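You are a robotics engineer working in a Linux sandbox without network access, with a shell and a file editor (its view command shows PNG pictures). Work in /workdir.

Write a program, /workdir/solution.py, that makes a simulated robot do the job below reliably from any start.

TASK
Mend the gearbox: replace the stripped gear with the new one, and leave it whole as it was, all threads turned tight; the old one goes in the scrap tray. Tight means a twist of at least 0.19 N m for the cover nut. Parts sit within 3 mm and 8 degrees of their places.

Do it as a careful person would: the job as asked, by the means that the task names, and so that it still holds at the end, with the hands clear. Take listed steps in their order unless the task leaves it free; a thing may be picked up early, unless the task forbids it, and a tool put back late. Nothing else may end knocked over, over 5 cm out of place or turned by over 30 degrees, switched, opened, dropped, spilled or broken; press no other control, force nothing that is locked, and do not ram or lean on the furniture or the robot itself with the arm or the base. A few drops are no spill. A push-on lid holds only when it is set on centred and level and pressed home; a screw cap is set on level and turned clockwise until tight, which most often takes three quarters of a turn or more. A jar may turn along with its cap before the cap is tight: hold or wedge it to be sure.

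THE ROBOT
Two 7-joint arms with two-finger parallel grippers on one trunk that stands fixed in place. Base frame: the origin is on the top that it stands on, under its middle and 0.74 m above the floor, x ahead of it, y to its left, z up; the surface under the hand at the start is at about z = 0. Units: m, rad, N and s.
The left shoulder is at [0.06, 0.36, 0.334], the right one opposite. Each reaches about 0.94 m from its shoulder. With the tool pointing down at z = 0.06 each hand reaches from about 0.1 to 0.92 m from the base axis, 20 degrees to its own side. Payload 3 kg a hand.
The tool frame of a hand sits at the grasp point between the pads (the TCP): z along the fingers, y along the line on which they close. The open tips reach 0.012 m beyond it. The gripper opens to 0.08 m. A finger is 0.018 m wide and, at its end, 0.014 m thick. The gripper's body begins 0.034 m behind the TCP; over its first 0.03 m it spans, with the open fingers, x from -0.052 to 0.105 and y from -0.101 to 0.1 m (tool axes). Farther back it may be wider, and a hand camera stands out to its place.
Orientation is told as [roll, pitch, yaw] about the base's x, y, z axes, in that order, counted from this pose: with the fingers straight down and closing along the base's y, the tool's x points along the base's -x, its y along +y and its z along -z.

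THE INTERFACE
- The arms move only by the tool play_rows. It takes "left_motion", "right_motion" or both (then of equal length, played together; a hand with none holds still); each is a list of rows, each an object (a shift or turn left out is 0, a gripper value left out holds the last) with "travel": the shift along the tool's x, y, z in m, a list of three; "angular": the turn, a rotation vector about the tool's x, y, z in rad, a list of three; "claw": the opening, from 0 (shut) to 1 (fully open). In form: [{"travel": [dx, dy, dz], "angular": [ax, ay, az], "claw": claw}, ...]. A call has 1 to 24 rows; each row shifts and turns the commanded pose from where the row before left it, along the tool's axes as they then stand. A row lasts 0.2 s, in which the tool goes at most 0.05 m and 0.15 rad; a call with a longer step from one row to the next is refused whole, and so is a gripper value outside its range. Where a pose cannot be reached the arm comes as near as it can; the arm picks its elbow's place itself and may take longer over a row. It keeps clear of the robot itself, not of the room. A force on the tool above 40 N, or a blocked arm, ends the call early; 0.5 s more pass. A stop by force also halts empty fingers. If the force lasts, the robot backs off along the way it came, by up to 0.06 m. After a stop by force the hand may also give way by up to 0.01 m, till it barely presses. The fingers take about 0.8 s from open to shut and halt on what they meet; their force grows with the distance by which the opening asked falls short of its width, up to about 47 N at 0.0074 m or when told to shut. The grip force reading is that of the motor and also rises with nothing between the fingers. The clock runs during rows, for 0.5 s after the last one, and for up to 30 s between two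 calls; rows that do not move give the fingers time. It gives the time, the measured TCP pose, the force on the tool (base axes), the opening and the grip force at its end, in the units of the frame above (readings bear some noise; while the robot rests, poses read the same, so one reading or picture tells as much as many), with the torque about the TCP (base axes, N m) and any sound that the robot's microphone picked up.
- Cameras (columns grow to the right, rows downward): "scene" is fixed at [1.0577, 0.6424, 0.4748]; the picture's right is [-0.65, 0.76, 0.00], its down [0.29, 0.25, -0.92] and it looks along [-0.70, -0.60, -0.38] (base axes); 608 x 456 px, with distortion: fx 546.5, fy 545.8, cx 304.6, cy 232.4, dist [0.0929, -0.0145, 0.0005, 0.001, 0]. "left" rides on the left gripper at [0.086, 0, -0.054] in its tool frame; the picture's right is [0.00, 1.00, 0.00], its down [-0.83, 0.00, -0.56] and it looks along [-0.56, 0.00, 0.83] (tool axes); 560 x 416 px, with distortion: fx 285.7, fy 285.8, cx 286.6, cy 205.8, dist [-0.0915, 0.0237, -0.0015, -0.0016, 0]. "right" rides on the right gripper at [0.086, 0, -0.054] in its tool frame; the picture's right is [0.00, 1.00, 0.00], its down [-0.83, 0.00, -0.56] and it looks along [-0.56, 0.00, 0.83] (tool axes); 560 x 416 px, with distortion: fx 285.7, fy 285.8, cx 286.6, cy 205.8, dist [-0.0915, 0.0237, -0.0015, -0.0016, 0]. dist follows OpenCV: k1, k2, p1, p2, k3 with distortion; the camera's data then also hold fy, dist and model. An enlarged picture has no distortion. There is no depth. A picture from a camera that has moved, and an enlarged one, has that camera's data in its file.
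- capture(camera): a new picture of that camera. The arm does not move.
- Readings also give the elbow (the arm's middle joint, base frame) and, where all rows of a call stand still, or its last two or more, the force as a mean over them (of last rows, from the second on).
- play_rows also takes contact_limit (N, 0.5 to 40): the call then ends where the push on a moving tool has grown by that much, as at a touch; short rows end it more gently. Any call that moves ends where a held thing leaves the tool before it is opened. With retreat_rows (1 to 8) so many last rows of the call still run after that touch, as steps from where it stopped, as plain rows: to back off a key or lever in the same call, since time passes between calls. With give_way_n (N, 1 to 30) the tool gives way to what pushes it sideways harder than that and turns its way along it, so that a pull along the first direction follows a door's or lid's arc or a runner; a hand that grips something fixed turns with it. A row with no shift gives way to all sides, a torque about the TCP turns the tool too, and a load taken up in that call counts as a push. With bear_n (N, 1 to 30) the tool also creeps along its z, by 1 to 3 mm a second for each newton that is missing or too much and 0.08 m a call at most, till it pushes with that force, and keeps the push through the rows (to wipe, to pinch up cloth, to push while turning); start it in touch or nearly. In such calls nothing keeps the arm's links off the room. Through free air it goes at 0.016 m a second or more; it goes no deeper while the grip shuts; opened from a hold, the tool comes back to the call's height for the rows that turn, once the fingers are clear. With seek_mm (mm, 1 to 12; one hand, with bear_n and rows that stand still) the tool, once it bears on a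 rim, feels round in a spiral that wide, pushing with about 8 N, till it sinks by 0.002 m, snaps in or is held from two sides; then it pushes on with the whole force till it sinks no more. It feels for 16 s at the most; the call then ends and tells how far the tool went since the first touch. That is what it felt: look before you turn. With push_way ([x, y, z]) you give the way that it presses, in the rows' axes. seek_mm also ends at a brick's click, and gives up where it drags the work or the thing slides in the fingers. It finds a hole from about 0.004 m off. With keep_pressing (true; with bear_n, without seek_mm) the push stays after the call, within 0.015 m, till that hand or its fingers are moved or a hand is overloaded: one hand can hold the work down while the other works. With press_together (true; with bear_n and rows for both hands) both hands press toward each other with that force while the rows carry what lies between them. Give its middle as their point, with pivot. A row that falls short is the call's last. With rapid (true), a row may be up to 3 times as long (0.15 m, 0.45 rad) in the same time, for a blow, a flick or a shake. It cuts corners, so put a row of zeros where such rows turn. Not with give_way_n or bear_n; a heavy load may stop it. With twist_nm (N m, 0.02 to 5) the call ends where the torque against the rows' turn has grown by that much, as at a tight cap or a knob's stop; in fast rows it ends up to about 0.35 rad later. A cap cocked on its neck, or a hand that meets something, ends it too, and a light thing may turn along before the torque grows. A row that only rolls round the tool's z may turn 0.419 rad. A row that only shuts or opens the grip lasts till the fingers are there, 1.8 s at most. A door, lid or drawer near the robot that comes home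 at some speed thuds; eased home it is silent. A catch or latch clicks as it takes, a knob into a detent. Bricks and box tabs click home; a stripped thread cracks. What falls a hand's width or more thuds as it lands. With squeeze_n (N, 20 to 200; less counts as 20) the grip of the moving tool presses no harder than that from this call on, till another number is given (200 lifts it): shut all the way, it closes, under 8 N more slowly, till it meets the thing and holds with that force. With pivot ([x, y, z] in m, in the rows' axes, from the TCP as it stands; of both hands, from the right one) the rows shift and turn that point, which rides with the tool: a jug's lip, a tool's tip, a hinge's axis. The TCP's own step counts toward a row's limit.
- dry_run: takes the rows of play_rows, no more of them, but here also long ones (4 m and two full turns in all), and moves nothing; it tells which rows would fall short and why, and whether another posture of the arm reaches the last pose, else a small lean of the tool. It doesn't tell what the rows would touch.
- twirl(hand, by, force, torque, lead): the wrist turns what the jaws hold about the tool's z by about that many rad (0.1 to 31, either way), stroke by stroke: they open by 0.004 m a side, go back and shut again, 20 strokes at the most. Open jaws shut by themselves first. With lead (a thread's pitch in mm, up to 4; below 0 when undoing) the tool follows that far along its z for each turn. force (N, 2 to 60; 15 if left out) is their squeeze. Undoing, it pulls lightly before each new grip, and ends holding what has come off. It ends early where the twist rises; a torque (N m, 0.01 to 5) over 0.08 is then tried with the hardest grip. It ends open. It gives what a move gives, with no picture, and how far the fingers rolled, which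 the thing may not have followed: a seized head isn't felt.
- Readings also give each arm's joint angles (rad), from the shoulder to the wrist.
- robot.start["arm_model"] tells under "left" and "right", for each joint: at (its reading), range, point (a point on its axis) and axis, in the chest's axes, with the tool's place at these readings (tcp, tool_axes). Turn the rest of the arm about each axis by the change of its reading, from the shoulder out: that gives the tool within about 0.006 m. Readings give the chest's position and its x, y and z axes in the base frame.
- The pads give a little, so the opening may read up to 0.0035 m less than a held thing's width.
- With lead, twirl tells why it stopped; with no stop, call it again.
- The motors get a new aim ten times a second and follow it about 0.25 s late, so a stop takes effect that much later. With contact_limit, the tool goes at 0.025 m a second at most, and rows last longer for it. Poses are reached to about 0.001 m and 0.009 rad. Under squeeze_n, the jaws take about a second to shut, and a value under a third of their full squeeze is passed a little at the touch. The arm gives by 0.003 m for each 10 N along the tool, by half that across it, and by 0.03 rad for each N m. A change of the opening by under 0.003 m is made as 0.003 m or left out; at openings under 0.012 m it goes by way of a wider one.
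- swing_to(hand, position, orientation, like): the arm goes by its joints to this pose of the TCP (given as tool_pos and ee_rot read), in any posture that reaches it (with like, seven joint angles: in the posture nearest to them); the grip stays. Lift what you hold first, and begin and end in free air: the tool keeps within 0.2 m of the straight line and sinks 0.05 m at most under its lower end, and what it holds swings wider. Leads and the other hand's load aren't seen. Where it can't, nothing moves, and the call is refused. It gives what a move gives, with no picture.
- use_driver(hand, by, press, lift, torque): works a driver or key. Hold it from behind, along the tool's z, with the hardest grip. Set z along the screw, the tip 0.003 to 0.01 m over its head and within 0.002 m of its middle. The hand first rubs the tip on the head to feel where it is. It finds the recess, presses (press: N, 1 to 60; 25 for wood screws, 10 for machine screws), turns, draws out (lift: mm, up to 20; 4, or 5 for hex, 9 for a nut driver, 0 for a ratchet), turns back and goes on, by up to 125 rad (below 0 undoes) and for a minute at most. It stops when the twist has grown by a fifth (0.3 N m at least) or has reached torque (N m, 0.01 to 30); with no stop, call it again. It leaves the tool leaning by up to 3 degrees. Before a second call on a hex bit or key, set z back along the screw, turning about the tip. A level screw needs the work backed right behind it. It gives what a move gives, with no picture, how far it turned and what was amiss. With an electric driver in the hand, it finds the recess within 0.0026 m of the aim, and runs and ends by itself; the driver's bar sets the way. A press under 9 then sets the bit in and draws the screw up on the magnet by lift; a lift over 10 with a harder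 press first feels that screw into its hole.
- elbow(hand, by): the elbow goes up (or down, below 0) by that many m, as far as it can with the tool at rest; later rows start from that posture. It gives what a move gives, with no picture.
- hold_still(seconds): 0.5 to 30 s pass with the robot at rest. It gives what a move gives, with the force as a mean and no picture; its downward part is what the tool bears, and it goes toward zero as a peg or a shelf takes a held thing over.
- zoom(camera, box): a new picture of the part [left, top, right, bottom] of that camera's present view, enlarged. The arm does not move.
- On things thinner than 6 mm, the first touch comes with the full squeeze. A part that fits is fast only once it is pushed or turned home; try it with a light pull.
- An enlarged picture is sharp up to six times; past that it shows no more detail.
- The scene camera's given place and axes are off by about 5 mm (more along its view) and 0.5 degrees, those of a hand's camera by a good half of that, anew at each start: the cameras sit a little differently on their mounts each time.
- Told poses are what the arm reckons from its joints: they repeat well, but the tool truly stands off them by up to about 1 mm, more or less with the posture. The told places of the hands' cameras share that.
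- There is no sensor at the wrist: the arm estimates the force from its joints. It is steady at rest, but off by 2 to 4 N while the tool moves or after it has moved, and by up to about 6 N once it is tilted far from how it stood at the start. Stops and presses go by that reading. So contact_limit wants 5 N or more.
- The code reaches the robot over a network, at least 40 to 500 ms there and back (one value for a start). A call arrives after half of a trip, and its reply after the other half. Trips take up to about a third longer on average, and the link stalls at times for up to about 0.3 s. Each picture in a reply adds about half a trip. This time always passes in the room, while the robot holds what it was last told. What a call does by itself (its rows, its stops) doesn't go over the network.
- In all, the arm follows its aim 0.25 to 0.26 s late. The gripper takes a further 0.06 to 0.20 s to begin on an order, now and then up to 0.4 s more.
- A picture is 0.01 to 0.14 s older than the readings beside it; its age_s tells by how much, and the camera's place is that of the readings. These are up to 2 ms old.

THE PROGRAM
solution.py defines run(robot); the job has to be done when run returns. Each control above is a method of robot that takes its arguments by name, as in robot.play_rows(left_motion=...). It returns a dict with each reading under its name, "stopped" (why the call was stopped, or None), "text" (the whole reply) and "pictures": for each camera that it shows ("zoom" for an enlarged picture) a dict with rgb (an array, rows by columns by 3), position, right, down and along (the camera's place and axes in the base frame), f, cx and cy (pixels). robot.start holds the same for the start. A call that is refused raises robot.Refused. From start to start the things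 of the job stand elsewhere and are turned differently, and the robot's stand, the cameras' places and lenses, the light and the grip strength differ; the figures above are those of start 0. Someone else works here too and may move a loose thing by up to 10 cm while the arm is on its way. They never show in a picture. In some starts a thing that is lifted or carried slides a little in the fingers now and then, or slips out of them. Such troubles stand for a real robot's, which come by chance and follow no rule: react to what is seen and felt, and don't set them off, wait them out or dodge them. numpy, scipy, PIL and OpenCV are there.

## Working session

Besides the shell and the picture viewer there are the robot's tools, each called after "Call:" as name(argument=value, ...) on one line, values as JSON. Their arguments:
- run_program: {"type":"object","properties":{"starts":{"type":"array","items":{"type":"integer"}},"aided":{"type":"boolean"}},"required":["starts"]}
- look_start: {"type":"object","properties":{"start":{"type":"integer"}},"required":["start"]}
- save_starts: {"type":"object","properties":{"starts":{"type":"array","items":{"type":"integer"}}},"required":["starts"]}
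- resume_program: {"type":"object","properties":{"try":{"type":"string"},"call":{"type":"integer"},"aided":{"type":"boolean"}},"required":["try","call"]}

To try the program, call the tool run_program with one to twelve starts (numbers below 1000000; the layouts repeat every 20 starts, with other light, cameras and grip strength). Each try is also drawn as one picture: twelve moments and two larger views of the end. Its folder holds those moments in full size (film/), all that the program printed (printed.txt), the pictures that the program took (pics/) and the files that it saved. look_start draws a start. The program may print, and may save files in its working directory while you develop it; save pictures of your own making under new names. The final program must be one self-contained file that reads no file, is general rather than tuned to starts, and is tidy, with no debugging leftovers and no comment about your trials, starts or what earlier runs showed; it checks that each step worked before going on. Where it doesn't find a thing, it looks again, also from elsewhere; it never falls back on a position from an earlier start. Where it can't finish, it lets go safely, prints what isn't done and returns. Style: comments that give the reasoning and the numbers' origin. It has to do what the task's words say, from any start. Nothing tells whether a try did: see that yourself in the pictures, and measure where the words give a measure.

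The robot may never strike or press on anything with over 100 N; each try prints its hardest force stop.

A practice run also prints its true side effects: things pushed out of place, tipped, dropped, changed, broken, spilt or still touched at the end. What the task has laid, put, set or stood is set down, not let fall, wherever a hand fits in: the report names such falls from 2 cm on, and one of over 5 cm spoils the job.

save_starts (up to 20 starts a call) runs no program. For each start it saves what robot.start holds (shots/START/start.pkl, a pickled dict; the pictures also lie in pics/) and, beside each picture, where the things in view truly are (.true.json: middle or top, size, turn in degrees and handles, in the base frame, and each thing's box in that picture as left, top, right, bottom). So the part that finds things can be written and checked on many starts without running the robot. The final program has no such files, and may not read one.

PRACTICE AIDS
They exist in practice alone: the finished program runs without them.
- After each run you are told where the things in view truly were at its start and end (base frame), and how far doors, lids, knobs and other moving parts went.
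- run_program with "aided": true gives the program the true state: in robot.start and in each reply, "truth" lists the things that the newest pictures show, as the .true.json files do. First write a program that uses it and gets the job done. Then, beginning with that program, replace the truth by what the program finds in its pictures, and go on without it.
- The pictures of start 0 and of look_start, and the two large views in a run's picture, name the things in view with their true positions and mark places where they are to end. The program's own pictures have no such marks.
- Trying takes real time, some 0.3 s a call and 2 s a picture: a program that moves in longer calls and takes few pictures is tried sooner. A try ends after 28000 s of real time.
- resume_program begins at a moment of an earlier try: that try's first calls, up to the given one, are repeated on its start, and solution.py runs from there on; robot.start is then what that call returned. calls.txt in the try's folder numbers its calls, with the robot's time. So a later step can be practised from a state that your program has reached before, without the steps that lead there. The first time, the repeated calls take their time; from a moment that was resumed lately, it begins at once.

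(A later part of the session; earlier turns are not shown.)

Call:
run_program(starts=[0], aided=true)

```text
start 0: the program crashed; ended at 6 s after 3 calls; force stops 0; side effects: none; picture: runs/009_start0/film.png
truly, at the start (base frame, m): new gear middle [0.621, 0.221, 0.017], turned -67.0 degrees; output gear middle [0.563, 0.113, 0.083], turned -180.0 degrees; gearbox cover middle [0.59, 0.113, 0.106], turned -180.0 degrees; cover nut middle [0.664, 0.113, 0.114], turned -180.0 degrees; cover nut middle [0.516, 0.113, 0.114], turned -180.0 degrees; stripped gear middle [0.599, 0.111, 0.078], turned -180.0 degrees; scrap tray top [0.16, 0.125, 0.015], turned -180.0 degrees; gearbox leaflet middle [0.459, -0.274, 0.133], turned 179.0 degrees; gearbox frame middle [0.59, 0.113, 0.062], turned -180.0 degrees; gearbox kit board middle [0.45, 0.03, 0.011], turned -180.0 degrees; duster middle [0.939, 0.107, 0.017], its own corners [[0.971, 0.078, 0.001], [0.849, 0.043, 0.004], [0.849, 0.072, 0.001], [0.983, 0.212, 0.002]], 33% lying open
truly, at the end (base frame, m): new gear middle [0.621, 0.221, 0.017], turned -67.0 degrees; output gear middle [0.563, 0.113, 0.083], turned -180.0 degrees; gearbox cover middle [0.59, 0.113, 0.106], turned -180.0 degrees; cover nut middle [0.664, 0.113, 0.114], turned -180.0 degrees; cover nut middle [0.516, 0.113, 0.114], turned -180.0 degrees; stripped gear middle [0.599, 0.111, 0.078], turned -180.0 degrees; scrap tray top [0.16, 0.125, 0.015], turned -180.0 degrees; gearbox frame middle [0.59, 0.113, 0.062], turned -180.0 degrees; gearbox kit board middle [0.45, 0.03, 0.011], turned -180.0 degrees; gearbox leaflet middle [0.459, -0.274, 0.133], turned 179.0 degrees; scrap tray middle [0.16, 0.125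, 0.025], turned -180.0 degrees
calls 3 cpu 0
Traceback (most recent call last):
  File "solution.py", line 1378, in run
    try: _run(log)
         ~~~~^^^^^
  File "solution.py", line 1312, in run
    step()
    ~~~~^^
  File "solution.py", line 931, in survey
    wide = self.find_gearbox(self.look_out())
  File "solution.py", line 915, in find_gearbox
    for view in views:
                ^^^^^
  File "solution.py", line 856, in look_out
    yield self.arm.look()
          ~~~~~~~~~~~~~^^
  File "solution.py", line 794, in look
    reply = self.robot.zoom(camera=self.side, box=box) if box else self.robot.capture(camera=self.side)
                                                                   ~~~~~~~~~~~~~~~~~~^^^^^^^^^^^^^^^^^^
  File "solution.py", line 1353, in call
    s.t.write('%d [%s] %s\n' % (s.n, '>'.join(f.name for f in _tb.extract_stack()[:-1] if f.name in vars(Job))[-40:], _line(name, kw, r)))
                                                                                                                      ~~~~~^^^^^^^^^^^^^
  File "solution.py", line 1327, in _line
    return '%s %s %s | t %.1f p %s r %s F %s Tz %s w %s q7 %s %s' % (name, len(rows) if rows else '', opts or '', r['clock'], r[side+'_tool_pos'], r[side+'_ee_rot'], r[side+'_force'], r[side+'_wrist_torque'][2], r[side+'_gripper_width'], r[side+'_joint angles'][6],
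                                                                                                                  ~^^^^^^^^^
KeyError: 'clock'
```

```bash
cd /workdir; ls; wc -l src/*.py dev/*.py; cat dev/build.sh; cat dev/hook.py
```

```text
dev
pics
runs
shots
solution.py
src
start0
   77 src/10_geom.py
  102 src/20_shapes.py
  126 src/30_parts.py
  208 src/40_vision.py
   98 src/45_find.py
  192 src/50_arm.py
  514 src/60_job.py
   46 dev/ba.py
   11 dev/c1.py
   19 dev/e1.py
   17 dev/e2.py
   20 dev/e3.py
   17 dev/e4.py
   50 dev/e5.py
   39 dev/e6.py
   15 dev/g1.py
   29 dev/g2.py
   43 dev/g3.py
   37 dev/g4.py
   20 dev/g5.py
   62 dev/hook.py
   85 dev/lib.py
   14 dev/mont.py
   13 dev/t1.py
   15 dev/t2.py
   25 dev/vis.py
 1894 total
#!/bin/bash
# build.sh [dev [past_log call]]
cd /workdir; cat src/*.py > solution.py
if [ "$1" = dev ]; then cat dev/hook.py >> solution.py; fi
if [ -n "$2" ]; then echo "_PAST = ('$2', $3)" >> solution.py; fi
python3 -m py_compile solution.py && rm -rf __pycache__ && wc -l solution.py


# ======== development only: log every call and reply ========
import pickle as _pk, time as _time, sys as _sys, traceback as _tb
_run = run
def _line(name, kw, r):
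    side = 'right' if 'right_motion' in kw else 'left'
    rows = kw.get(side + '_motion')
    opts = {k: v for k, v in kw.items() if not k.endswith('_motion')}
    return '%s %s %s | t %.1f p %s r %s F %s Tz %s w %s q7 %s %s' % (name, len(rows) if rows else '', opts or '', r['clock'], r[side+'_tool_pos'], r[side+'_ee_rot'], r[side+'_force'], r[side+'_wrist_torque'][2], r[side+'_gripper_width'], r[side+'_joint angles'][6],
        ' '.join(l for l in r['text'].split('\n') if not l.startswith(('clock', 'left_', 'right_', 'chest', 'truth')))[:230])
def _strip(r):
    r = dict(r); r['pictures'] = {k: {**v, 'rgb': cv2.imencode('.png', v['rgb'])[1].tobytes()} for k, v in r.get('pictures', {}).items()}; return r
def _unstrip(r):
    r = dict(r); r['pictures'] = {k: {**v, 'rgb': cv2.imdecode(np.frombuffer(v['rgb'], np.uint8), 1)} for k, v in r['pictures'].items()}; return r
def _records(path):
    out = []
    with open(path, 'rb') as f:
        while True:
            try: out.append(_pk.load(f))
            except EOFError: return out
class _Log:
    def __init__(s, robot, past=()):
        s.r, s.n, s.past = robot, 0, list(past)
        s.Refused = robot.Refused
        s.start = _unstrip(s.past[0][2]) if s.past else robot.start
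        s.f = open('log.pkl', 'wb'); s.t = open('log.txt', 'w', buffering=1)
        _pk.dump(('start', {}, _strip(s.start)), s.f)
    def __getattr__(s, name):
        def call(**kw):
            s.n += 1
            if s.n < len(s.past):
                assert s.past[s.n][0] == name, (s.n, name, s.past[s.n][0]); r = _unstrip(s.past[s.n][2])
            else: r = getattr(s.r, name)(**kw)
            _pk.dump((name, kw, _strip(r)), s.f); s.f.flush()
            s.t.write('%d [%s] %s\n' % (s.n, '>'.join(f.name for f in _tb.extract_stack()[:-1] if f.name in vars(Job))[-40:], _line(name, kw, r)))
            return r
        return call
def _watch(log, name):
    f = globals()[name]
    def g(*a, **k):
        out = f(*a, **k); caller = _sys._getframe(1).f_code.co_name
        if caller != 'find':
            part = a[1]; T = out[1]; v = a[0][0] if isinstance(a[0], list) else a[0]
            rel = inverse(v.tool) @ T
            log.t.write('      %s<%s %s %.2f at %s head %.1f lean %.1f | in tool %s\n' % (name, caller, getattr(part, 'name', ''), out[0], np.round(T[:3, 3] / MM, 2), math.degrees(heading(T)), math.degrees(lean(T)), np.round(rel[:3, 3] / MM, 2)))
            if _SHOW: _SHOW(log.n, name, caller, a, out)
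        return out
    globals()[name] = g
_SHOW = None
_PAST = None
def run(robot):
    np.set_printoptions(suppress=True)
    log = _Log(robot, _records(_PAST[0])[:_PAST[1] + 1] if _PAST else ())
    for name in ('refine', 'find', 'tooth_phase'): _watch(log, name)
    c = calibrate
    def cal(*a):
        m = c(*a); d = inverse(MOUNT) @ m; log.t.write('      mount %s %s\n' % (np.round(d[:3, 3] / MM, 2), np.round(turn_vector(d[:3, :3]), 4))); return m
    globals()['calibrate'] = cal
    t = _time.process_time()
    try: _run(log)
    finally: print('calls', log.n, 'cpu %.0f' % (_time.process_time() - t))
```

```bash
cd /workdir; cat src/10_geom.py src/20_shapes.py src/30_parts.py
```

```text
import contextlib
import copy
import itertools
import math

import cv2
import numpy as np
from scipy.optimize import least_squares
from scipy.spatial.distance import cdist
from scipy.spatial.transform import Rotation

MM = 0.001
UP = np.array([0.0, 0.0, 1.0])
TOOL_DOWN = np.diag([-1.0, 1.0, -1.0])      # the tool's axes at roll = pitch = yaw = 0


# --------------------------------------------------------------------------------------
# Poses: 4 x 4 matrices, in metres
# --------------------------------------------------------------------------------------

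def pose(p=(0, 0, 0), R=None):
    T = np.eye(4)
    T[:3, 3] = p
    if R is not None:
        T[:3, :3] = R
    return T


def spin(vector):
    return Rotation.from_rotvec(vector).as_matrix()


def about_z(angle):
    return spin([0, 0, angle])


def turn_vector(R):
    return Rotation.from_matrix(R).as_rotvec()


def inverse(T):
    return pose(-T[:3, :3].T @ T[:3, 3], T[:3, :3].T)


def carry(T, points):
    return np.asarray(points, float) @ T[:3, :3].T + T[:3, 3]


def shifted(T, by):
    return pose(T[:3, 3] + by, T[:3, :3])


def unit(v):
    return v / np.maximum(np.linalg.norm(v, axis=-1, keepdims=True), 1e-12)


def wrap(angle, period=2 * math.pi):
    return (angle + period / 2) % period - period / 2


def heading(T):
    return math.atan2(T[1, 0], T[0, 0])


def lean(T):
    """Angle between a part's axis and the vertical."""
    return math.acos(min(1.0, max(-1.0, T[2, 2])))


def shortest_turn(a, b):
    """The least rotation that takes the direction a to b."""
    axis = np.cross(a, b)
    if np.linalg.norm(axis) < 1e-9 and a @ b < 0:
        return spin(math.pi * unit(np.cross(a, [0.6, 0.8, 0.0])))
    return spin(unit(axis) * math.atan2(np.linalg.norm(axis), a @ b))


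# --------------------------------------------------------------------------------------
# Shapes: every part is a stack of upright prisms. Sizes are in mm.
# --------------------------------------------------------------------------------------

def circle(r, x=0.0, y=0.0):
    a = np.linspace(0, 2 * math.pi, 48, endpoint=False)
    return np.c_[x + r * np.cos(a), y + r * np.sin(a)]


def slab(length, width, corner, x=0.0, y=0.0):
    """Outline of a rectangle with rounded corners."""
    points = []
    for k, (sx, sy) in enumerate([(1, 1), (-1, 1), (-1, -1), (1, -1)]):
        a = (k + np.linspace(0, 1, 9)) * math.pi / 2
        points.append(np.c_[x + sx * (length / 2 - corner) + corner * np.cos(a),
                            y + sy * (width / 2 - corner) + corner * np.sin(a)])
    return np.vstack(points)


def cog(teeth, profile):
    """Outline of a toothed wheel, one tooth along x. profile: (radius, half width), root to tip."""
    flank = [(r, math.asin(half / r)) for r, half in profile]
    tooth = [(r, -a) for r, a in flank] + flank[::-1]
    return np.array([(r * math.cos(a + 2 * math.pi * k / teeth), r * math.sin(a + 2 * math.pi * k / teeth))
                     for k in range(teeth) for r, a in tooth])


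def along_outline(outline, spacing):
    """Evenly spaced points on a closed outline, and its direction at each."""
    sides = np.roll(outline, -1, axis=0) - outline
    lengths = np.linalg.norm(sides, axis=1)
    ends = np.cumsum(lengths)
    count = max(8, round(ends[-1] / spacing))
    s = (np.arange(count) + 0.5) * ends[-1] / count
    k = np.searchsorted(ends, s)
    way = unit(sides[k])
    return outline[k] + way * (s - ends[k] + lengths[k])[:, None], way


class Prism:
    """An outline drawn up from z0 to z1. rims: which of its rims ('t'op, 'b'ottom) and
    'u'pright flanks show as clean edges; holes: (outline, z) of openings in its faces."""
    CELL = 0.25 * MM

    def __init__(self, outline, z0, z1, spacing=2.0, rims="tbu", holes=()):
        self.outline, self.z0, self.z1 = outline * MM, z0 * MM, z1 * MM
        self.rims, self.holes = rims, holes
        self.low, self.high = self.outline.min(0) - MM, self.outline.max(0) + MM
        self.filled = np.zeros(np.ceil((self.high - self.low) / self.CELL).astype(int)[::-1] + 1, np.uint8)
        cv2.fillPoly(self.filled, [np.round((self.outline - self.low) / self.CELL).astype(np.int32)], 1)
        # An edge point is tested for being hidden from a spot 0.5 mm outside the solid.
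        edges = [np.zeros((0, 9))]
        loops = [(outline, z1, 1, 1)] * ("t" in rims) + [(outline, z0, -1, 1)] * ("b" in rims)
        loops += [(hole, z, 1 if z > z0 else -1, 0) for hole, z in holes]
        for loop, z, face, outer in loops:
            p, way = along_outline(loop, spacing if outer else min(spacing, 1.0))
            p, way = np.c_[p, np.full(len(p), z)], np.c_[way, np.zeros(len(p))]
            clear = np.cross(way, UP) * 0.5 * outer + UP * (0.3 if outer and face < 0 else 0.3 * face)
            edges.append(np.c_[p * MM, way, (p + clear) * MM])
        self.edges = np.vstack(edges)
        self.heights = np.linspace(z0, z1, max(2, round((z1 - z0) / spacing)) + 2)[1:-1] * MM

    def edges_from(self, eye):
        """Rows of point, direction and test spot; the flanks' contours depend on the eye."""
        if "u" not in self.rims:
            return self.edges
        sides = np.roll(self.outline, -1, axis=0) - self.outline
        outward = unit(np.c_[sides[:, 1], -sides[:, 0]])
        facing = ((eye[:2] - self.outline) * outward).sum(1) > 0
        before = np.roll(outward, 1, axis=0)
        convex = before[:, 0] * outward[:, 1] - before[:, 1] * outward[:, 0] > 0
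        k = np.nonzero((facing != np.roll(facing, 1)) & convex)[0]
        p = np.c_[np.repeat(self.outline[k], len(self.heights), 0), np.tile(self.heights, len(k))]
        out = np.c_[np.repeat(unit(outward + before)[k], len(self.heights), 0), np.zeros(len(p))]
        return np.vstack([self.edges, np.c_[p, np.tile(UP, (len(p), 1)), p + out * 0.5 * MM]])

    def hides(self, spots, eye):
        """Which of the sight lines from the spots to the eye pass through the prism."""
        ray = eye - spots
        ray[np.abs(ray) < 1e-9] = 1e-9
        a, b = (np.r_[self.low, self.z0] - spots) / ray, (np.r_[self.high, self.z1] - spots) / ray
        enter, leave = np.maximum(np.minimum(a, b).max(1), 0), np.minimum(np.maximum(a, b).min(1), 1)
        hidden = np.zeros(len(spots), bool)
        k = np.nonzero(enter < leave)[0]
        t = enter[k, None] + (leave - enter)[k, None] * np.linspace(0.02, 0.98, 14)
        cells = np.round((spots[k, None, :2] + t[..., None] * ray[k, None, :2] - self.low) / self.CELL).astype(int)
        hidden[k] = self.filled[cells[..., 1], cells[..., 0]].any(1)
        return hidden


class Body:
    """A shape (a list of prisms) at a pose."""

    def __init__(self, shape, T):
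        self.shape, self.T = shape, T

    def hides(self, spots, eye):
        back = inverse(self.T)
        spots, eye = carry(back, spots), carry(back, eye)
        return np.any([prism.hides(spots, eye) for prism in self.shape], axis=0)


# --------------------------------------------------------------------------------------
# The kit. Sizes come from close-up pictures of it. The frame's x points to the motor's end.
# --------------------------------------------------------------------------------------

TABLE, BOARD = 0.0, 11 * MM                 # heights of the mat and of the kit's board on it
STUDS = (-74.1, 74.1)                       # places along the frame
OUTPUT_SHAFT, MIDDLE_SHAFT, MOTOR_SHAFT = -27.0, 9.35, 44.0
PINION_TEETH = 10
PINION = cog(PINION_TEETH, [(7.74, 1.45), (9.4, 1.29), (10.4, 1.06), (11.67, 0.45)])
MIDDLE_WHEEL = cog(24, [(21.66, 1.45), (23.4, 1.37), (24.5, 1.08), (25.72, 0.41)])
OUTPUT_WHEEL = cog(26, [(23.61, 1.38), (25.4, 1.29), (26.5, 1.03), (27.67, 0.40)])
KNOB = cog(12, [(11.45, 2.9), (12.05, 2.1), (12.45, 1.0)])

FRAME = [Prism(slab(200, 100, 10), 0, 10, 3), Prism(slab(168.3, 64.5, 1), 44.9, 46.4, 3),
         Prism(circle(6, MIDDLE_SHAFT), 46.4, 49.3, 1.5, "tu"), Prism(circle(6, OUTPUT_SHAFT), 46.4, 58.5, 1.5, "tu"),
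         Prism(circle(2.95, MIDDLE_SHAFT), 49.3, 88, 1.5, "u"), Prism(circle(2.95, OUTPUT_SHAFT), 58.5, 88, 1.5, "u"),
         Prism(circle(11, MOTOR_SHAFT), 49, 57.5, rims="")]
for stud in STUDS:
    FRAME += [Prism(slab(15.5, 43.6, 2, stud), 10, 44.9, 3, "u"), Prism(slab(20, 43.9, 2, stud), 46.4, 82.7, 3, "tu"),
              Prism(slab(16, 39.9, 0.1, stud), 82.7, 84.7, 3, "t"), Prism(circle(3, stud), 84.7, 98, 1.5, "u")]
COVER = [Prism(slab(168, 43.8, 5), 0, 5, 2, "tb", [(circle(4.45, x), z) for x in STUDS for z in (0, 5)]
               + [(circle(4.3, x), 0) for x in (OUTPUT_SHAFT, MIDDLE_SHAFT)]),
         Prism(slab(59.5, 22.2, 8, -8.6), 5, 18.3, 3, "tu", [(circle(3.15, x), 18) for x in (OUTPUT_SHAFT, MIDDLE_SHAFT)])]
NUT = [Prism(circle(7.35), 0, 10.8, 1, "bu", [(circle(4), 0)]), Prism(KNOB, 10.8, 23.8, 1, "tbu", [(circle(4.3), 23.8)])]
MIDDLE_GEAR = [Prism(MIDDLE_WHEEL, 0, 7.6, 1, "tbu", [(circle(4), 0)]), Prism(circle(11), 7.6, 18, rims=""),
               Prism(circle(7.15), 18, 33.4, 1, "tu", [(circle(3.3), 33.4)])]
OUTPUT_GEAR = [Prism(OUTPUT_WHEEL, 0, 7.7, 1, "tbu", [(circle(4), 0)]), Prism(circle(10.5), 7.7, 23.9, 1, "tu", [(circle(3.35), 23.9)])]
TRAY = [Prism(slab(118, 98, 2), 0, 26, 3, "tbu", [(slab(111, 91, 1), 26)])]
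MOTOR_PINION = [Prism(PINION, 49, 57.5, 0.8, "t")]
MIDDLE_PINION = [Prism(PINION, 7.6, 18, 0.8, "t")]

# Seats: where the foot of each part sits in the frame.
NUT_SEATS = [pose([x * MM, 0, 91 * MM]) for x in STUDS]
COVER_SEAT = pose([0, 0, 85 * MM])
OUTPUT_SEAT = pose([OUTPUT_SHAFT * MM, 0, 59.5 * MM])
MIDDLE_SEAT = pose([MIDDLE_SHAFT * MM, 0, 50 * MM])


def plain(prism, x=0.0, z=0.0):
    """The prism with its teeth or lobes evened out, as it looks from afar; moved by x and z."""
    outline, radii = prism.outline / MM, np.linalg.norm(prism.outline, axis=1) / MM
    if radii.min() > 0.8 * radii.max() and len(radii) > 60:
        outline = circle(radii.mean())
    return Prism(outline + [x, 0], prism.z0 / MM + z, prism.z1 / MM + z, 3, prism.rims,
                 [(hole + [x, 0], height + z) for hole, height in prism.holes])


# Colours, as the shares of red, green and blue.
GREY, RED, BLUE = (0.333, 0.333, 0.333), (0.6, 0.235, 0.165), (0.17, 0.32, 0.51)
BROWN, YELLOW = (0.47, 0.325, 0.205), (0.47, 0.39, 0.14)


def leaning(*degrees):
    """Orientations of a round part whose axis leans by these angles, to any side."""
    return [about_z(side) @ spin([0, math.radians(d), 0]) for d in degrees
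            for side in np.linspace(0, 2 * math.pi, 1 + round(16 * math.sin(math.radians(d)) ** 0.6), endpoint=False)]


def turned(span, step, roll=0.0):
    return [about_z(math.radians(a)) @ spin([roll, 0, 0]) for a in np.arange(0, span, step)]


class Part(Body):
    """A thing of the job. teeth: how often it repeats round its axis; rests: the ways in which
    it may lie; grip: where the TCP takes it; width: how wide it is there; coloured: the least
    share of its picture that has its colour."""

    def __init__(self, name, shape, colour, rests, teeth=0, grip=(0, 0, 0), width=0.0, coloured=0.25):
        super().__init__(shape, None)
        self.name, self.colour, self.rests, self.teeth = name, np.array(colour), rests, teeth
        self.grip, self.width, self.coloured = np.array(grip) * MM, width * MM, coloured
        self.sketch = [plain(prism) for prism in shape]
        self.corners = np.vstack([np.c_[ring, np.full(len(ring), z)] for p in shape
                                  for ring in [along_outline(p.outline, 4 * MM)[0]] for z in (p.z0, p.z1)])
        self.middle = np.array([0, 0, self.corners[:, 2].max() / 2])
        self.radius = np.linalg.norm(self.corners - self.middle, axis=1).max()

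    def centre(self):
        return carry(self.T, self.middle)


# The TCP's height on each part leaves 2 mm or more between the fingertips and what is below
# them. Upside down, a gear leans on its hub at the angle given here.
def nut(name):
    return Part(name, NUT, GREY, leaning(0, 90, 180), 12, (0, 0, 19), 24.6)


def middle_gear(name, colour):
    return Part(name, MIDDLE_GEAR, colour, leaning(0, 18, 126), 24, (0, 0, 32.5), 14.0)


def output_gear():
    return Part("output gear", OUTPUT_GEAR, BLUE, leaning(0, 18, 136, 180), 26, (0, 0, 22.5), 20.5)


def cover():
    # It is held by its boss, over its centre of mass, so that it hangs level.
    return Part("cover", COVER, GREY, turned(360, 5) + turned(180, 5, math.pi), 0, (-4, 0, 20), 21.9)


def frame():
    return Part("frame", FRAME, RED, [])


def gearbox(fitted):
    """The frame and the (part, seat) pairs in it, as one thing."""
    shape = FRAME + [plain(prism, seat[0, 3] / MM, seat[2, 3] / MM) for part, seat in fitted for prism in part.shape]
    # From above, the cover and the base plate leave only strips of the red frame in sight.
    return Part("gearbox", shape, RED, turned(360, 5), coloured=0.03)


def tray():
    return Part("scrap tray", TRAY, YELLOW, turned(180, 5))


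def hand_shape(opening):
    """The fingers and the gripper's body, as prisms along the tool's x (see HAND_AXES)."""
    w = opening / MM / 2
    finger = np.array([(-2.5, 13), (15, 13), (17, -8), (42, -36), (42, -45), (8, -45), (8, -22), (-2.5, -11)])
    return [Prism((finger + [w, 0]) * [side, 1], -11, 11, rims="") for side in (1, -1)] \
        + [Prism(slab(202, 37, 1, 0, -51.5), -52, 31, rims="")]


HAND_AXES = pose(R=[[0, 0, 1], [1, 0, 0], [0, 1, 0]])
```

```bash
cd /workdir; cat src/40_vision.py src/45_find.py
```

```text
# --------------------------------------------------------------------------------------
# Seeing: the edges of a shape are drawn onto the edges in the pictures
# --------------------------------------------------------------------------------------

# The hand camera in the tool frame as the maker gives it (columns: right, down, along).
MOUNT = pose([0.086, 0, -0.054], np.array([[0, 1, 0], [-0.8269, 0, -0.5623], [-0.5623, 0, 0.8269]]).T)
MOUNT[:3, :3] = spin(turn_vector(MOUNT[:3, :3]))


class View:
    """A picture freed of distortion. T is the camera's pose in the base frame."""

    def __init__(self, picture):
        self.T = pose(picture["position"], spin(turn_vector(
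            np.array([picture["right"], picture["down"], picture["along"]]).T)))
        self.f = np.array([picture["f"], picture.get("fy", picture["f"])])
        self.centre = np.array([picture["cx"], picture["cy"]])
        self.tool = self.T @ inverse(MOUNT)
        self.masks = []                         # the hand, which only hides things
        self.cast = np.ones(3)                  # how the camera renders grey
        rgb = np.ascontiguousarray(picture["rgb"])
        valid = (rgb.max(2) > 0).astype(np.uint8) * 255           # an enlargement may have a black margin
        valid = cv2.morphologyEx(valid, cv2.MORPH_CLOSE, np.ones((1, 151), np.uint8)) \
            & cv2.morphologyEx(valid, cv2.MORPH_CLOSE, np.ones((151, 1), np.uint8))
        if picture.get("dist") is not None:
            K = np.array([[self.f[0], 0, self.centre[0]], [0, self.f[1], self.centre[1]], [0, 0, 1]])
            maps = cv2.initUndistortRectifyMap(K, np.array(picture["dist"], float), None, K,
                                               rgb.shape[1::-1], cv2.CV_32FC1)
            rgb, valid = cv2.remap(rgb, *maps, cv2.INTER_CUBIC), cv2.remap(valid, *maps, cv2.INTER_LINEAR)
        self.take(rgb, valid)

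    def take(self, rgb, valid):
        self.rgb, self.size = rgb, np.array(rgb.shape[1::-1])
        self.valid = cv2.erode(valid, np.ones((7, 7), np.uint8), borderValue=0) == 255
        # The square root evens out the contrast between lit parts and those in the hand's shadow.
        self.tone = cv2.GaussianBlur(np.sqrt(rgb.astype(np.float32) + 6), (0, 0), 0.9)

    def shrunk(self, by):
        """The same view with fewer pixels."""
        small, size = copy.copy(self), np.round(self.size * min(by, 1)).astype(int)
        small.f, small.centre = self.f * size / self.size, (self.centre + 0.5) * size / self.size - 0.5
        small.take(*(cv2.resize(image, tuple(size), interpolation=cv2.INTER_AREA)
                     for image in (self.rgb, self.valid.astype(np.uint8) * 255)))
        return small

    def colours(self):
        return cv2.GaussianBlur(self.rgb, (0, 0), 1) / self.cast

    def pixel(self, points):
        q = carry(inverse(self.T), points)
        return q[..., :2] / np.maximum(q[..., 2:], 1e-3) * self.f + self.centre

    def scale(self, point):
        """Pixels to the metre at a point."""
        return self.f[0] / max(carry(inverse(self.T), point)[2], 0.02)

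    def at_height(self, point, z):
        """Where the sight line through a point meets the height z."""
        ray = point - self.T[:3, 3]
        return self.T[:3, 3] + ray * (z - self.T[2, 3]) / min(ray[2], -1e-3)

    def shows(self, points, bodies=()):
        """Which points lie in the picture, hidden neither by the hand nor by these bodies."""
        k = np.round(np.clip(self.pixel(points), 0, self.size - 1)).astype(int)
        seen = self.valid[k[:, 1], k[:, 0]] & (carry(inverse(self.T), points)[:, 2] > 0.02)
        for body in [*bodies, *self.masks]:
            k = np.nonzero(seen)[0]
            seen[k] = ~body.hides(points[k], self.T[:3, 3])
        return seen

    def edges(self, body, others=()):
        """The edge points of a body that this view can see, and their directions (base frame)."""
        eye = carry(inverse(body.T), self.T[:3, 3])
        rows = np.vstack([prism.edges_from(eye) for prism in body.shape])
        rows = rows[self.shows(carry(body.T, rows[:, 6:]), [body, *others])]
        return carry(body.T, rows[:, :3]), rows[:, 3:6] @ body.T[:3, :3].T

    def across(self, points, ways):
        """Pixels of edge points, and the directions across the edges there."""
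        px = self.pixel(points)
        way = unit(self.pixel(points + ways * 1e-4) - px)
        return px, np.c_[-way[:, 1], way[:, 0]]

    def nearest_edges(self, px, normals, reach):
        """For each pixel: how far along its normal the likeliest edge lies, and how clear that is (0 to 1)."""
        steps = np.arange(-math.ceil(reach) - 2, math.ceil(reach) + 2.1, 0.5)
        line = px[:, None] + steps[:, None] * normals[:, None]
        side = np.c_[normals[:, 1], -normals[:, 0]][:, None]
        a, b, c = (cv2.remap(self.tone, (line + k * side).astype(np.float32), None, cv2.INTER_LINEAR,
                             borderMode=cv2.BORDER_REPLICATE) for k in (-1, 0, 1))
        profile = (a + b + c) / 3
        slope = np.linalg.norm(profile[:, 2:] - profile[:, :-2], axis=2)
        slant = np.linalg.norm(c - a, axis=2)[:, 1:-1] / 2          # an edge that runs another way
        left, middle, right = slope[:, :-2], slope[:, 1:-1], slope[:, 2:]
        steps = steps[2:-2]
        # Grain alone gives slopes of about 0.1 in these units.
        clear = middle ** 2 / (middle ** 2 + 0.25 ** 2) * (middle > 1.3 * slant[:, 1:-1])
        merit = clear * middle ** 0.3 * np.exp(-(steps / reach) ** 2) * ((middle >= left) & (middle > right))
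        k, rows = merit.argmax(1), np.arange(len(px))
        low, peak, high = left[rows, k], middle[rows, k], right[rows, k]
        offset = steps[k] + 0.25 * np.clip((high - low) / np.maximum(2 * peak - low - high, 1e-6), -1, 1)
        return offset, clear[rows, k] * (merit[rows, k] > 0)


FREE = np.eye(6)                    # shifts along x, y, z, then turns about them
FLAT = FREE[:, [0, 1, 5]]           # a thing that stands on a level surface of known height
LEVEL = FREE[:, [0, 1, 2, 5]]
SPIN = FREE[:, [5]]


def pixel_rates(view, points, normals):
    """Pixels along each normal for a metre's shift of its point (base axes)."""
    q = carry(inverse(view.T), points)
    n = normals * view.f
    return np.c_[n, -(n * q[:, :2]).sum(1) / q[:, 2]] / q[:, 2:] @ view.T[:3, :3].T


def twisted(T, step):
    return pose(T[:3, 3] + step[:3], spin(step[3:]) @ T[:3, :3])


def edge_gaps(view, points, ways, reach):
    """Pixels and normals of edge points, their gaps (px) to the edges seen within reach (m),
    and weights that drop the strays."""
    px, normals = view.across(points, ways)
    reach = min(max(reach * view.scale(points.mean(0)), 1.5), 30)
    gap, clear = view.nearest_edges(px, normals, reach)
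    return px, normals, gap, clear / (1 + (gap / (0.45 * reach)) ** 2) ** 2


def agreement(view, points, ways):
    """Per edge point: whether the picture has an edge within 0.35 mm (1 px at least), from 0 to 1."""
    near = max(0.35 * MM * view.scale(points.mean(0)), 1.0)
    gap, clear = view.nearest_edges(*view.across(points, ways), 2 * near)
    return clear * np.exp(-0.5 * (gap / near) ** 2)


def match(views, body, others=()):
    """The share of the body's visible edges that the pictures bear out. A true pose gives
    0.65 to 0.9, a wrong one seldom over 0.5; a body that is nearly all hidden gives little."""
    seen = [(view, *view.edges(body, others)) for view in views]
    found = np.concatenate([agreement(*s) for s in seen if len(s[1])] + [[]])
    return float(found.sum() / max(len(found), 0.2 * sum(len(prism.edges) for prism in body.shape)))


def fit(views, body, freedom=FREE, reach=2 * MM, others=()):
    """Moves the body, within its freedom, till its edges lie on those in the views.
    The search narrows from reach to half a millimetre. Returns the match."""
    for width in np.geomspace(reach, 0.5 * MM, 4):
        seen = [(v, carry(inverse(body.T), p), w @ body.T[:3, :3])
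                for v in views for p, w in [v.edges(body, others)] if len(p) > 8]
        for _ in range(3 if seen else 0):
            # A weak pull towards no change (1 px for 3 mm or 0.1 rad) tames what the edges leave open.
            H, g = np.diag([1 / (3 * MM)] * 3 + [10] * 3) ** 2, np.zeros(6)
            for view, own, ways in seen:
                points = carry(body.T, own)
                _, normals, gap, weight = edge_gaps(view, points, ways @ body.T[:3, :3].T, width)
                rate = pixel_rates(view, points, normals)
                J = np.c_[rate, np.cross(points - body.T[:3, 3], rate)]
                H, g = H + J.T @ (J * weight[:, None]), g + J.T @ (gap * weight)
            body.T = twisted(body.T, freedom @ np.linalg.solve(freedom.T @ H @ freedom, freedom.T @ g))
    return match(views, body, others)


def refine(views, part, T, freedom, reach, others, shakes=16):
    """The part's best match near T, and its pose. Teeth and lobes are tried in four phases,
    and a fit that is not clearly right is shaken, since it may have caught on the wrong edges."""
    best, dice = (-1.0, T), np.random.default_rng(0)
    phases = 4 if part.teeth else 1
    for k in range(phases + shakes):
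        start = T
        if k >= phases:
            if best[0] > 0.72:
                break
            shake = freedom @ freedom.T @ dice.normal(0, [reach] * 3 + [1.5 * reach / part.radius] * 3)
            start = twisted(best[1], shake - np.r_[np.cross(shake[3:], best[1][:3, :3] @ part.middle), 0, 0, 0])
        body = Body(part.shape, start @ pose(R=about_z(k % 4 * math.pi / 2 / part.teeth if part.teeth else 0.0)))
        score = fit(views, body, freedom, reach, others)
        if score > best[0]:
            best = score, body.T
    return best


def calibrate(views, poses, body):
    """The camera's true mount, from views of one body that stands level at a known height.
    poses are the body's poses as fitted in each view alone. Sets the views' and the body's pose."""
    mount, height = inverse(views[0].tool) @ views[0].T, body.T[2, 3]
    for reach in (1.0 * MM, 0.7 * MM, 0.5 * MM):
        sightings = []
        for view, T in zip(views, poses):
            points, ways = view.edges(Body(body.shape, T))
            px, normals, gap, weight = edge_gaps(view, points, ways, reach)
            sightings.append((view, carry(inverse(T), points), px + gap[:, None] * normals, normals, np.sqrt(weight)))

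        def misfit(x):
            body.T = pose([x[6], x[7], height], about_z(x[8]))
            for view in views:
                view.T = view.tool @ twisted(mount, x[:6])
            gaps = [((view.pixel(carry(body.T, own)) - px) * normals).sum(1) * weight
                    for view, own, px, normals, weight in sightings]
            return np.concatenate(gaps)

        best = least_squares(misfit, np.r_[np.zeros(6), body.T[:2, 3], heading(body.T)], x_scale=MM).x
        misfit(best)
        mount, poses = twisted(mount, best[:6]), [body.T] * len(views)
    return mount


# --------------------------------------------------------------------------------------
# Finding: colour says where to look, the edges say whether the part is there
# --------------------------------------------------------------------------------------

CELL = 3 * MM
BENCH = np.stack(np.meshgrid(np.arange(0.05, 1.0, CELL), np.arange(-0.2, 0.55, CELL), indexing="ij"), -1)


def likeness(rgb, colour):
    """How near each pixel comes to a colour, from 0 to 1. Strong colours vary more than grey does."""
    shares = (rgb + 1.0) / (rgb + 1.0).sum(-1, keepdims=True)
    return np.exp(-((shares - colour) ** 2).sum(-1) / (0.035 + 0.25 * np.linalg.norm(colour - GREY)) ** 2)


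def on_bench(view, image, height, others):
    """An image laid out on the level BENCH grid at that height; 0 where the view doesn't show the grid."""
    points = np.dstack([BENCH, np.full(BENCH.shape[:2], height)])
    laid = cv2.remap(image.astype(np.float32), view.pixel(points).astype(np.float32), None, cv2.INTER_LINEAR)
    return laid * view.shows(points.reshape(-1, 3), others).reshape(laid.shape)


def colour_spots(view, part, height, others, count):
    """The places at that height that stand out most in the part's colour."""
    found = on_bench(view, likeness(view.colours(), part.colour), height, others)
    size = min(part.radius, 0.05) / CELL
    peaks = cv2.GaussianBlur(found, (0, 0), 0.5 * size) - cv2.GaussianBlur(found, (0, 0), 1.5 * size)
    spots = []
    while len(spots) < count and peaks.max() > 0.02:
        best = BENCH.reshape(-1, 2)[peaks.argmax()]
        spots.append(np.r_[best, height])
        peaks[np.linalg.norm(BENCH - best, axis=2) < 1.3 * size * CELL] = 0
    return spots


def edge_ways(view):
    """Per pixel, the doubled angle of the edge there as a vector of length 0 to 1.
    Clutter of all directions cancels out in it."""
    slope = (cv2.Sobel(view.tone, cv2.CV_32F, 1, 0) + 1j * cv2.Sobel(view.tone, cv2.CV_32F, 0, 1)) / 8
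    ways = (slope ** 2).sum(2) / ((np.abs(slope) ** 2).sum(2) + 0.15 ** 2) * view.valid
    return np.dstack([ways.real, ways.imag]).astype(np.float32)


def slide(view, ways, body, span, others):
    """Shifts the body, level and by up to span, to where its edges run like the picture's.
    Returns how well they do there."""
    points, directions = view.edges(body, others)
    if len(points) < 20:
        return 0.0
    normals = view.across(points, directions)[1]
    steps = np.linspace(-span, span, 2 * math.ceil(min(span / MM, 14)) + 1)
    shifts = np.stack(np.meshgrid(steps, steps, 0.0), -1).reshape(-1, 3)
    q = carry(inverse(view.T), points) + (shifts @ view.T[:3, :3])[:, None]
    px = (q[..., :2] / q[..., 2:] * view.f + view.centre).astype(np.float32)
    merit = (cv2.remap(ways, px, None, cv2.INTER_LINEAR).view(np.complex64)[..., 0]
             @ (normals[:, 0] - 1j * normals[:, 1]) ** 2).real
    body.T = shifted(body.T, shifts[merit.argmax()])
    return merit.max() / (len(points) + 0.25 * sum(len(prism.edges) for prism in body.shape))


def has_colour(view, part, T):
    """Whether the picture has enough of the part's colour where the part would be at T."""
    within = np.zeros(view.valid.shape, np.uint8)
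    cv2.fillConvexPoly(within, cv2.convexHull(view.pixel(carry(T, part.corners)).clip(-2000, 2000).astype(np.int32)), 1)
    alike = likeness(view.colours()[(within > 0) & view.valid], part.colour) > 0.3
    return alike.sum() > part.coloured * len(alike)


def find(view, part, spot, floor, others):
    """Tries every way in which the part may rest on that floor near the spot.
    Returns the best match and its pose."""
    # At 1.3 mm to the pixel teeth blur into a rim; a long part needs more, as its turn is tried in steps.
    coarse = view.shrunk(1 / (view.scale(spot) * (1.1 * MM + part.radius / 150)))
    ways, tries = edge_ways(coarse), []
    for R in part.rests:
        height = floor - ((part.corners - part.middle) @ R.T)[:, 2].min()
        body = Body(part.sketch, pose(view.at_height(spot, height) - R @ part.middle, R))
        tries.append((slide(coarse, ways, body, 0.45 * part.radius + 6 * MM, others), body))
    # What is hidden changes as a body slides, so the best ones slide once more.
    tries = [(slide(coarse, ways, body, 0.15 * part.radius, others), body)
             for _, body in sorted(tries, key=lambda t: -t[0])[:12]]
    found = []
    for _, body in sorted(tries, key=lambda t: -t[0])[:6]:
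        fit([coarse], body, FREE, 3 * MM, others)
        found.append(refine([view], part, body.T, FREE, 2 * MM, others, shakes=0))
    score, T = refine([view], part, max(found, key=lambda f: f[0])[1], FREE, 2 * MM, others)
    in_sight = view.shows(carry(T, part.corners), others).mean()
    return score * min(in_sight / 0.6, 1) * has_colour(view, part, T), T


def tooth_phase(views, shape, T, others):
    """The match and pose of a pinion that stands at T and is turned by an unknown angle."""
    tries = []
    for angle in np.linspace(0, 2 * math.pi / PINION_TEETH, 6, endpoint=False):
        body = Body(shape, T @ pose(R=about_z(angle)))
        tries.append((fit(views, body, SPIN, 1.2 * MM, others), body.T))
    return max(tries, key=lambda t: t[0])
```

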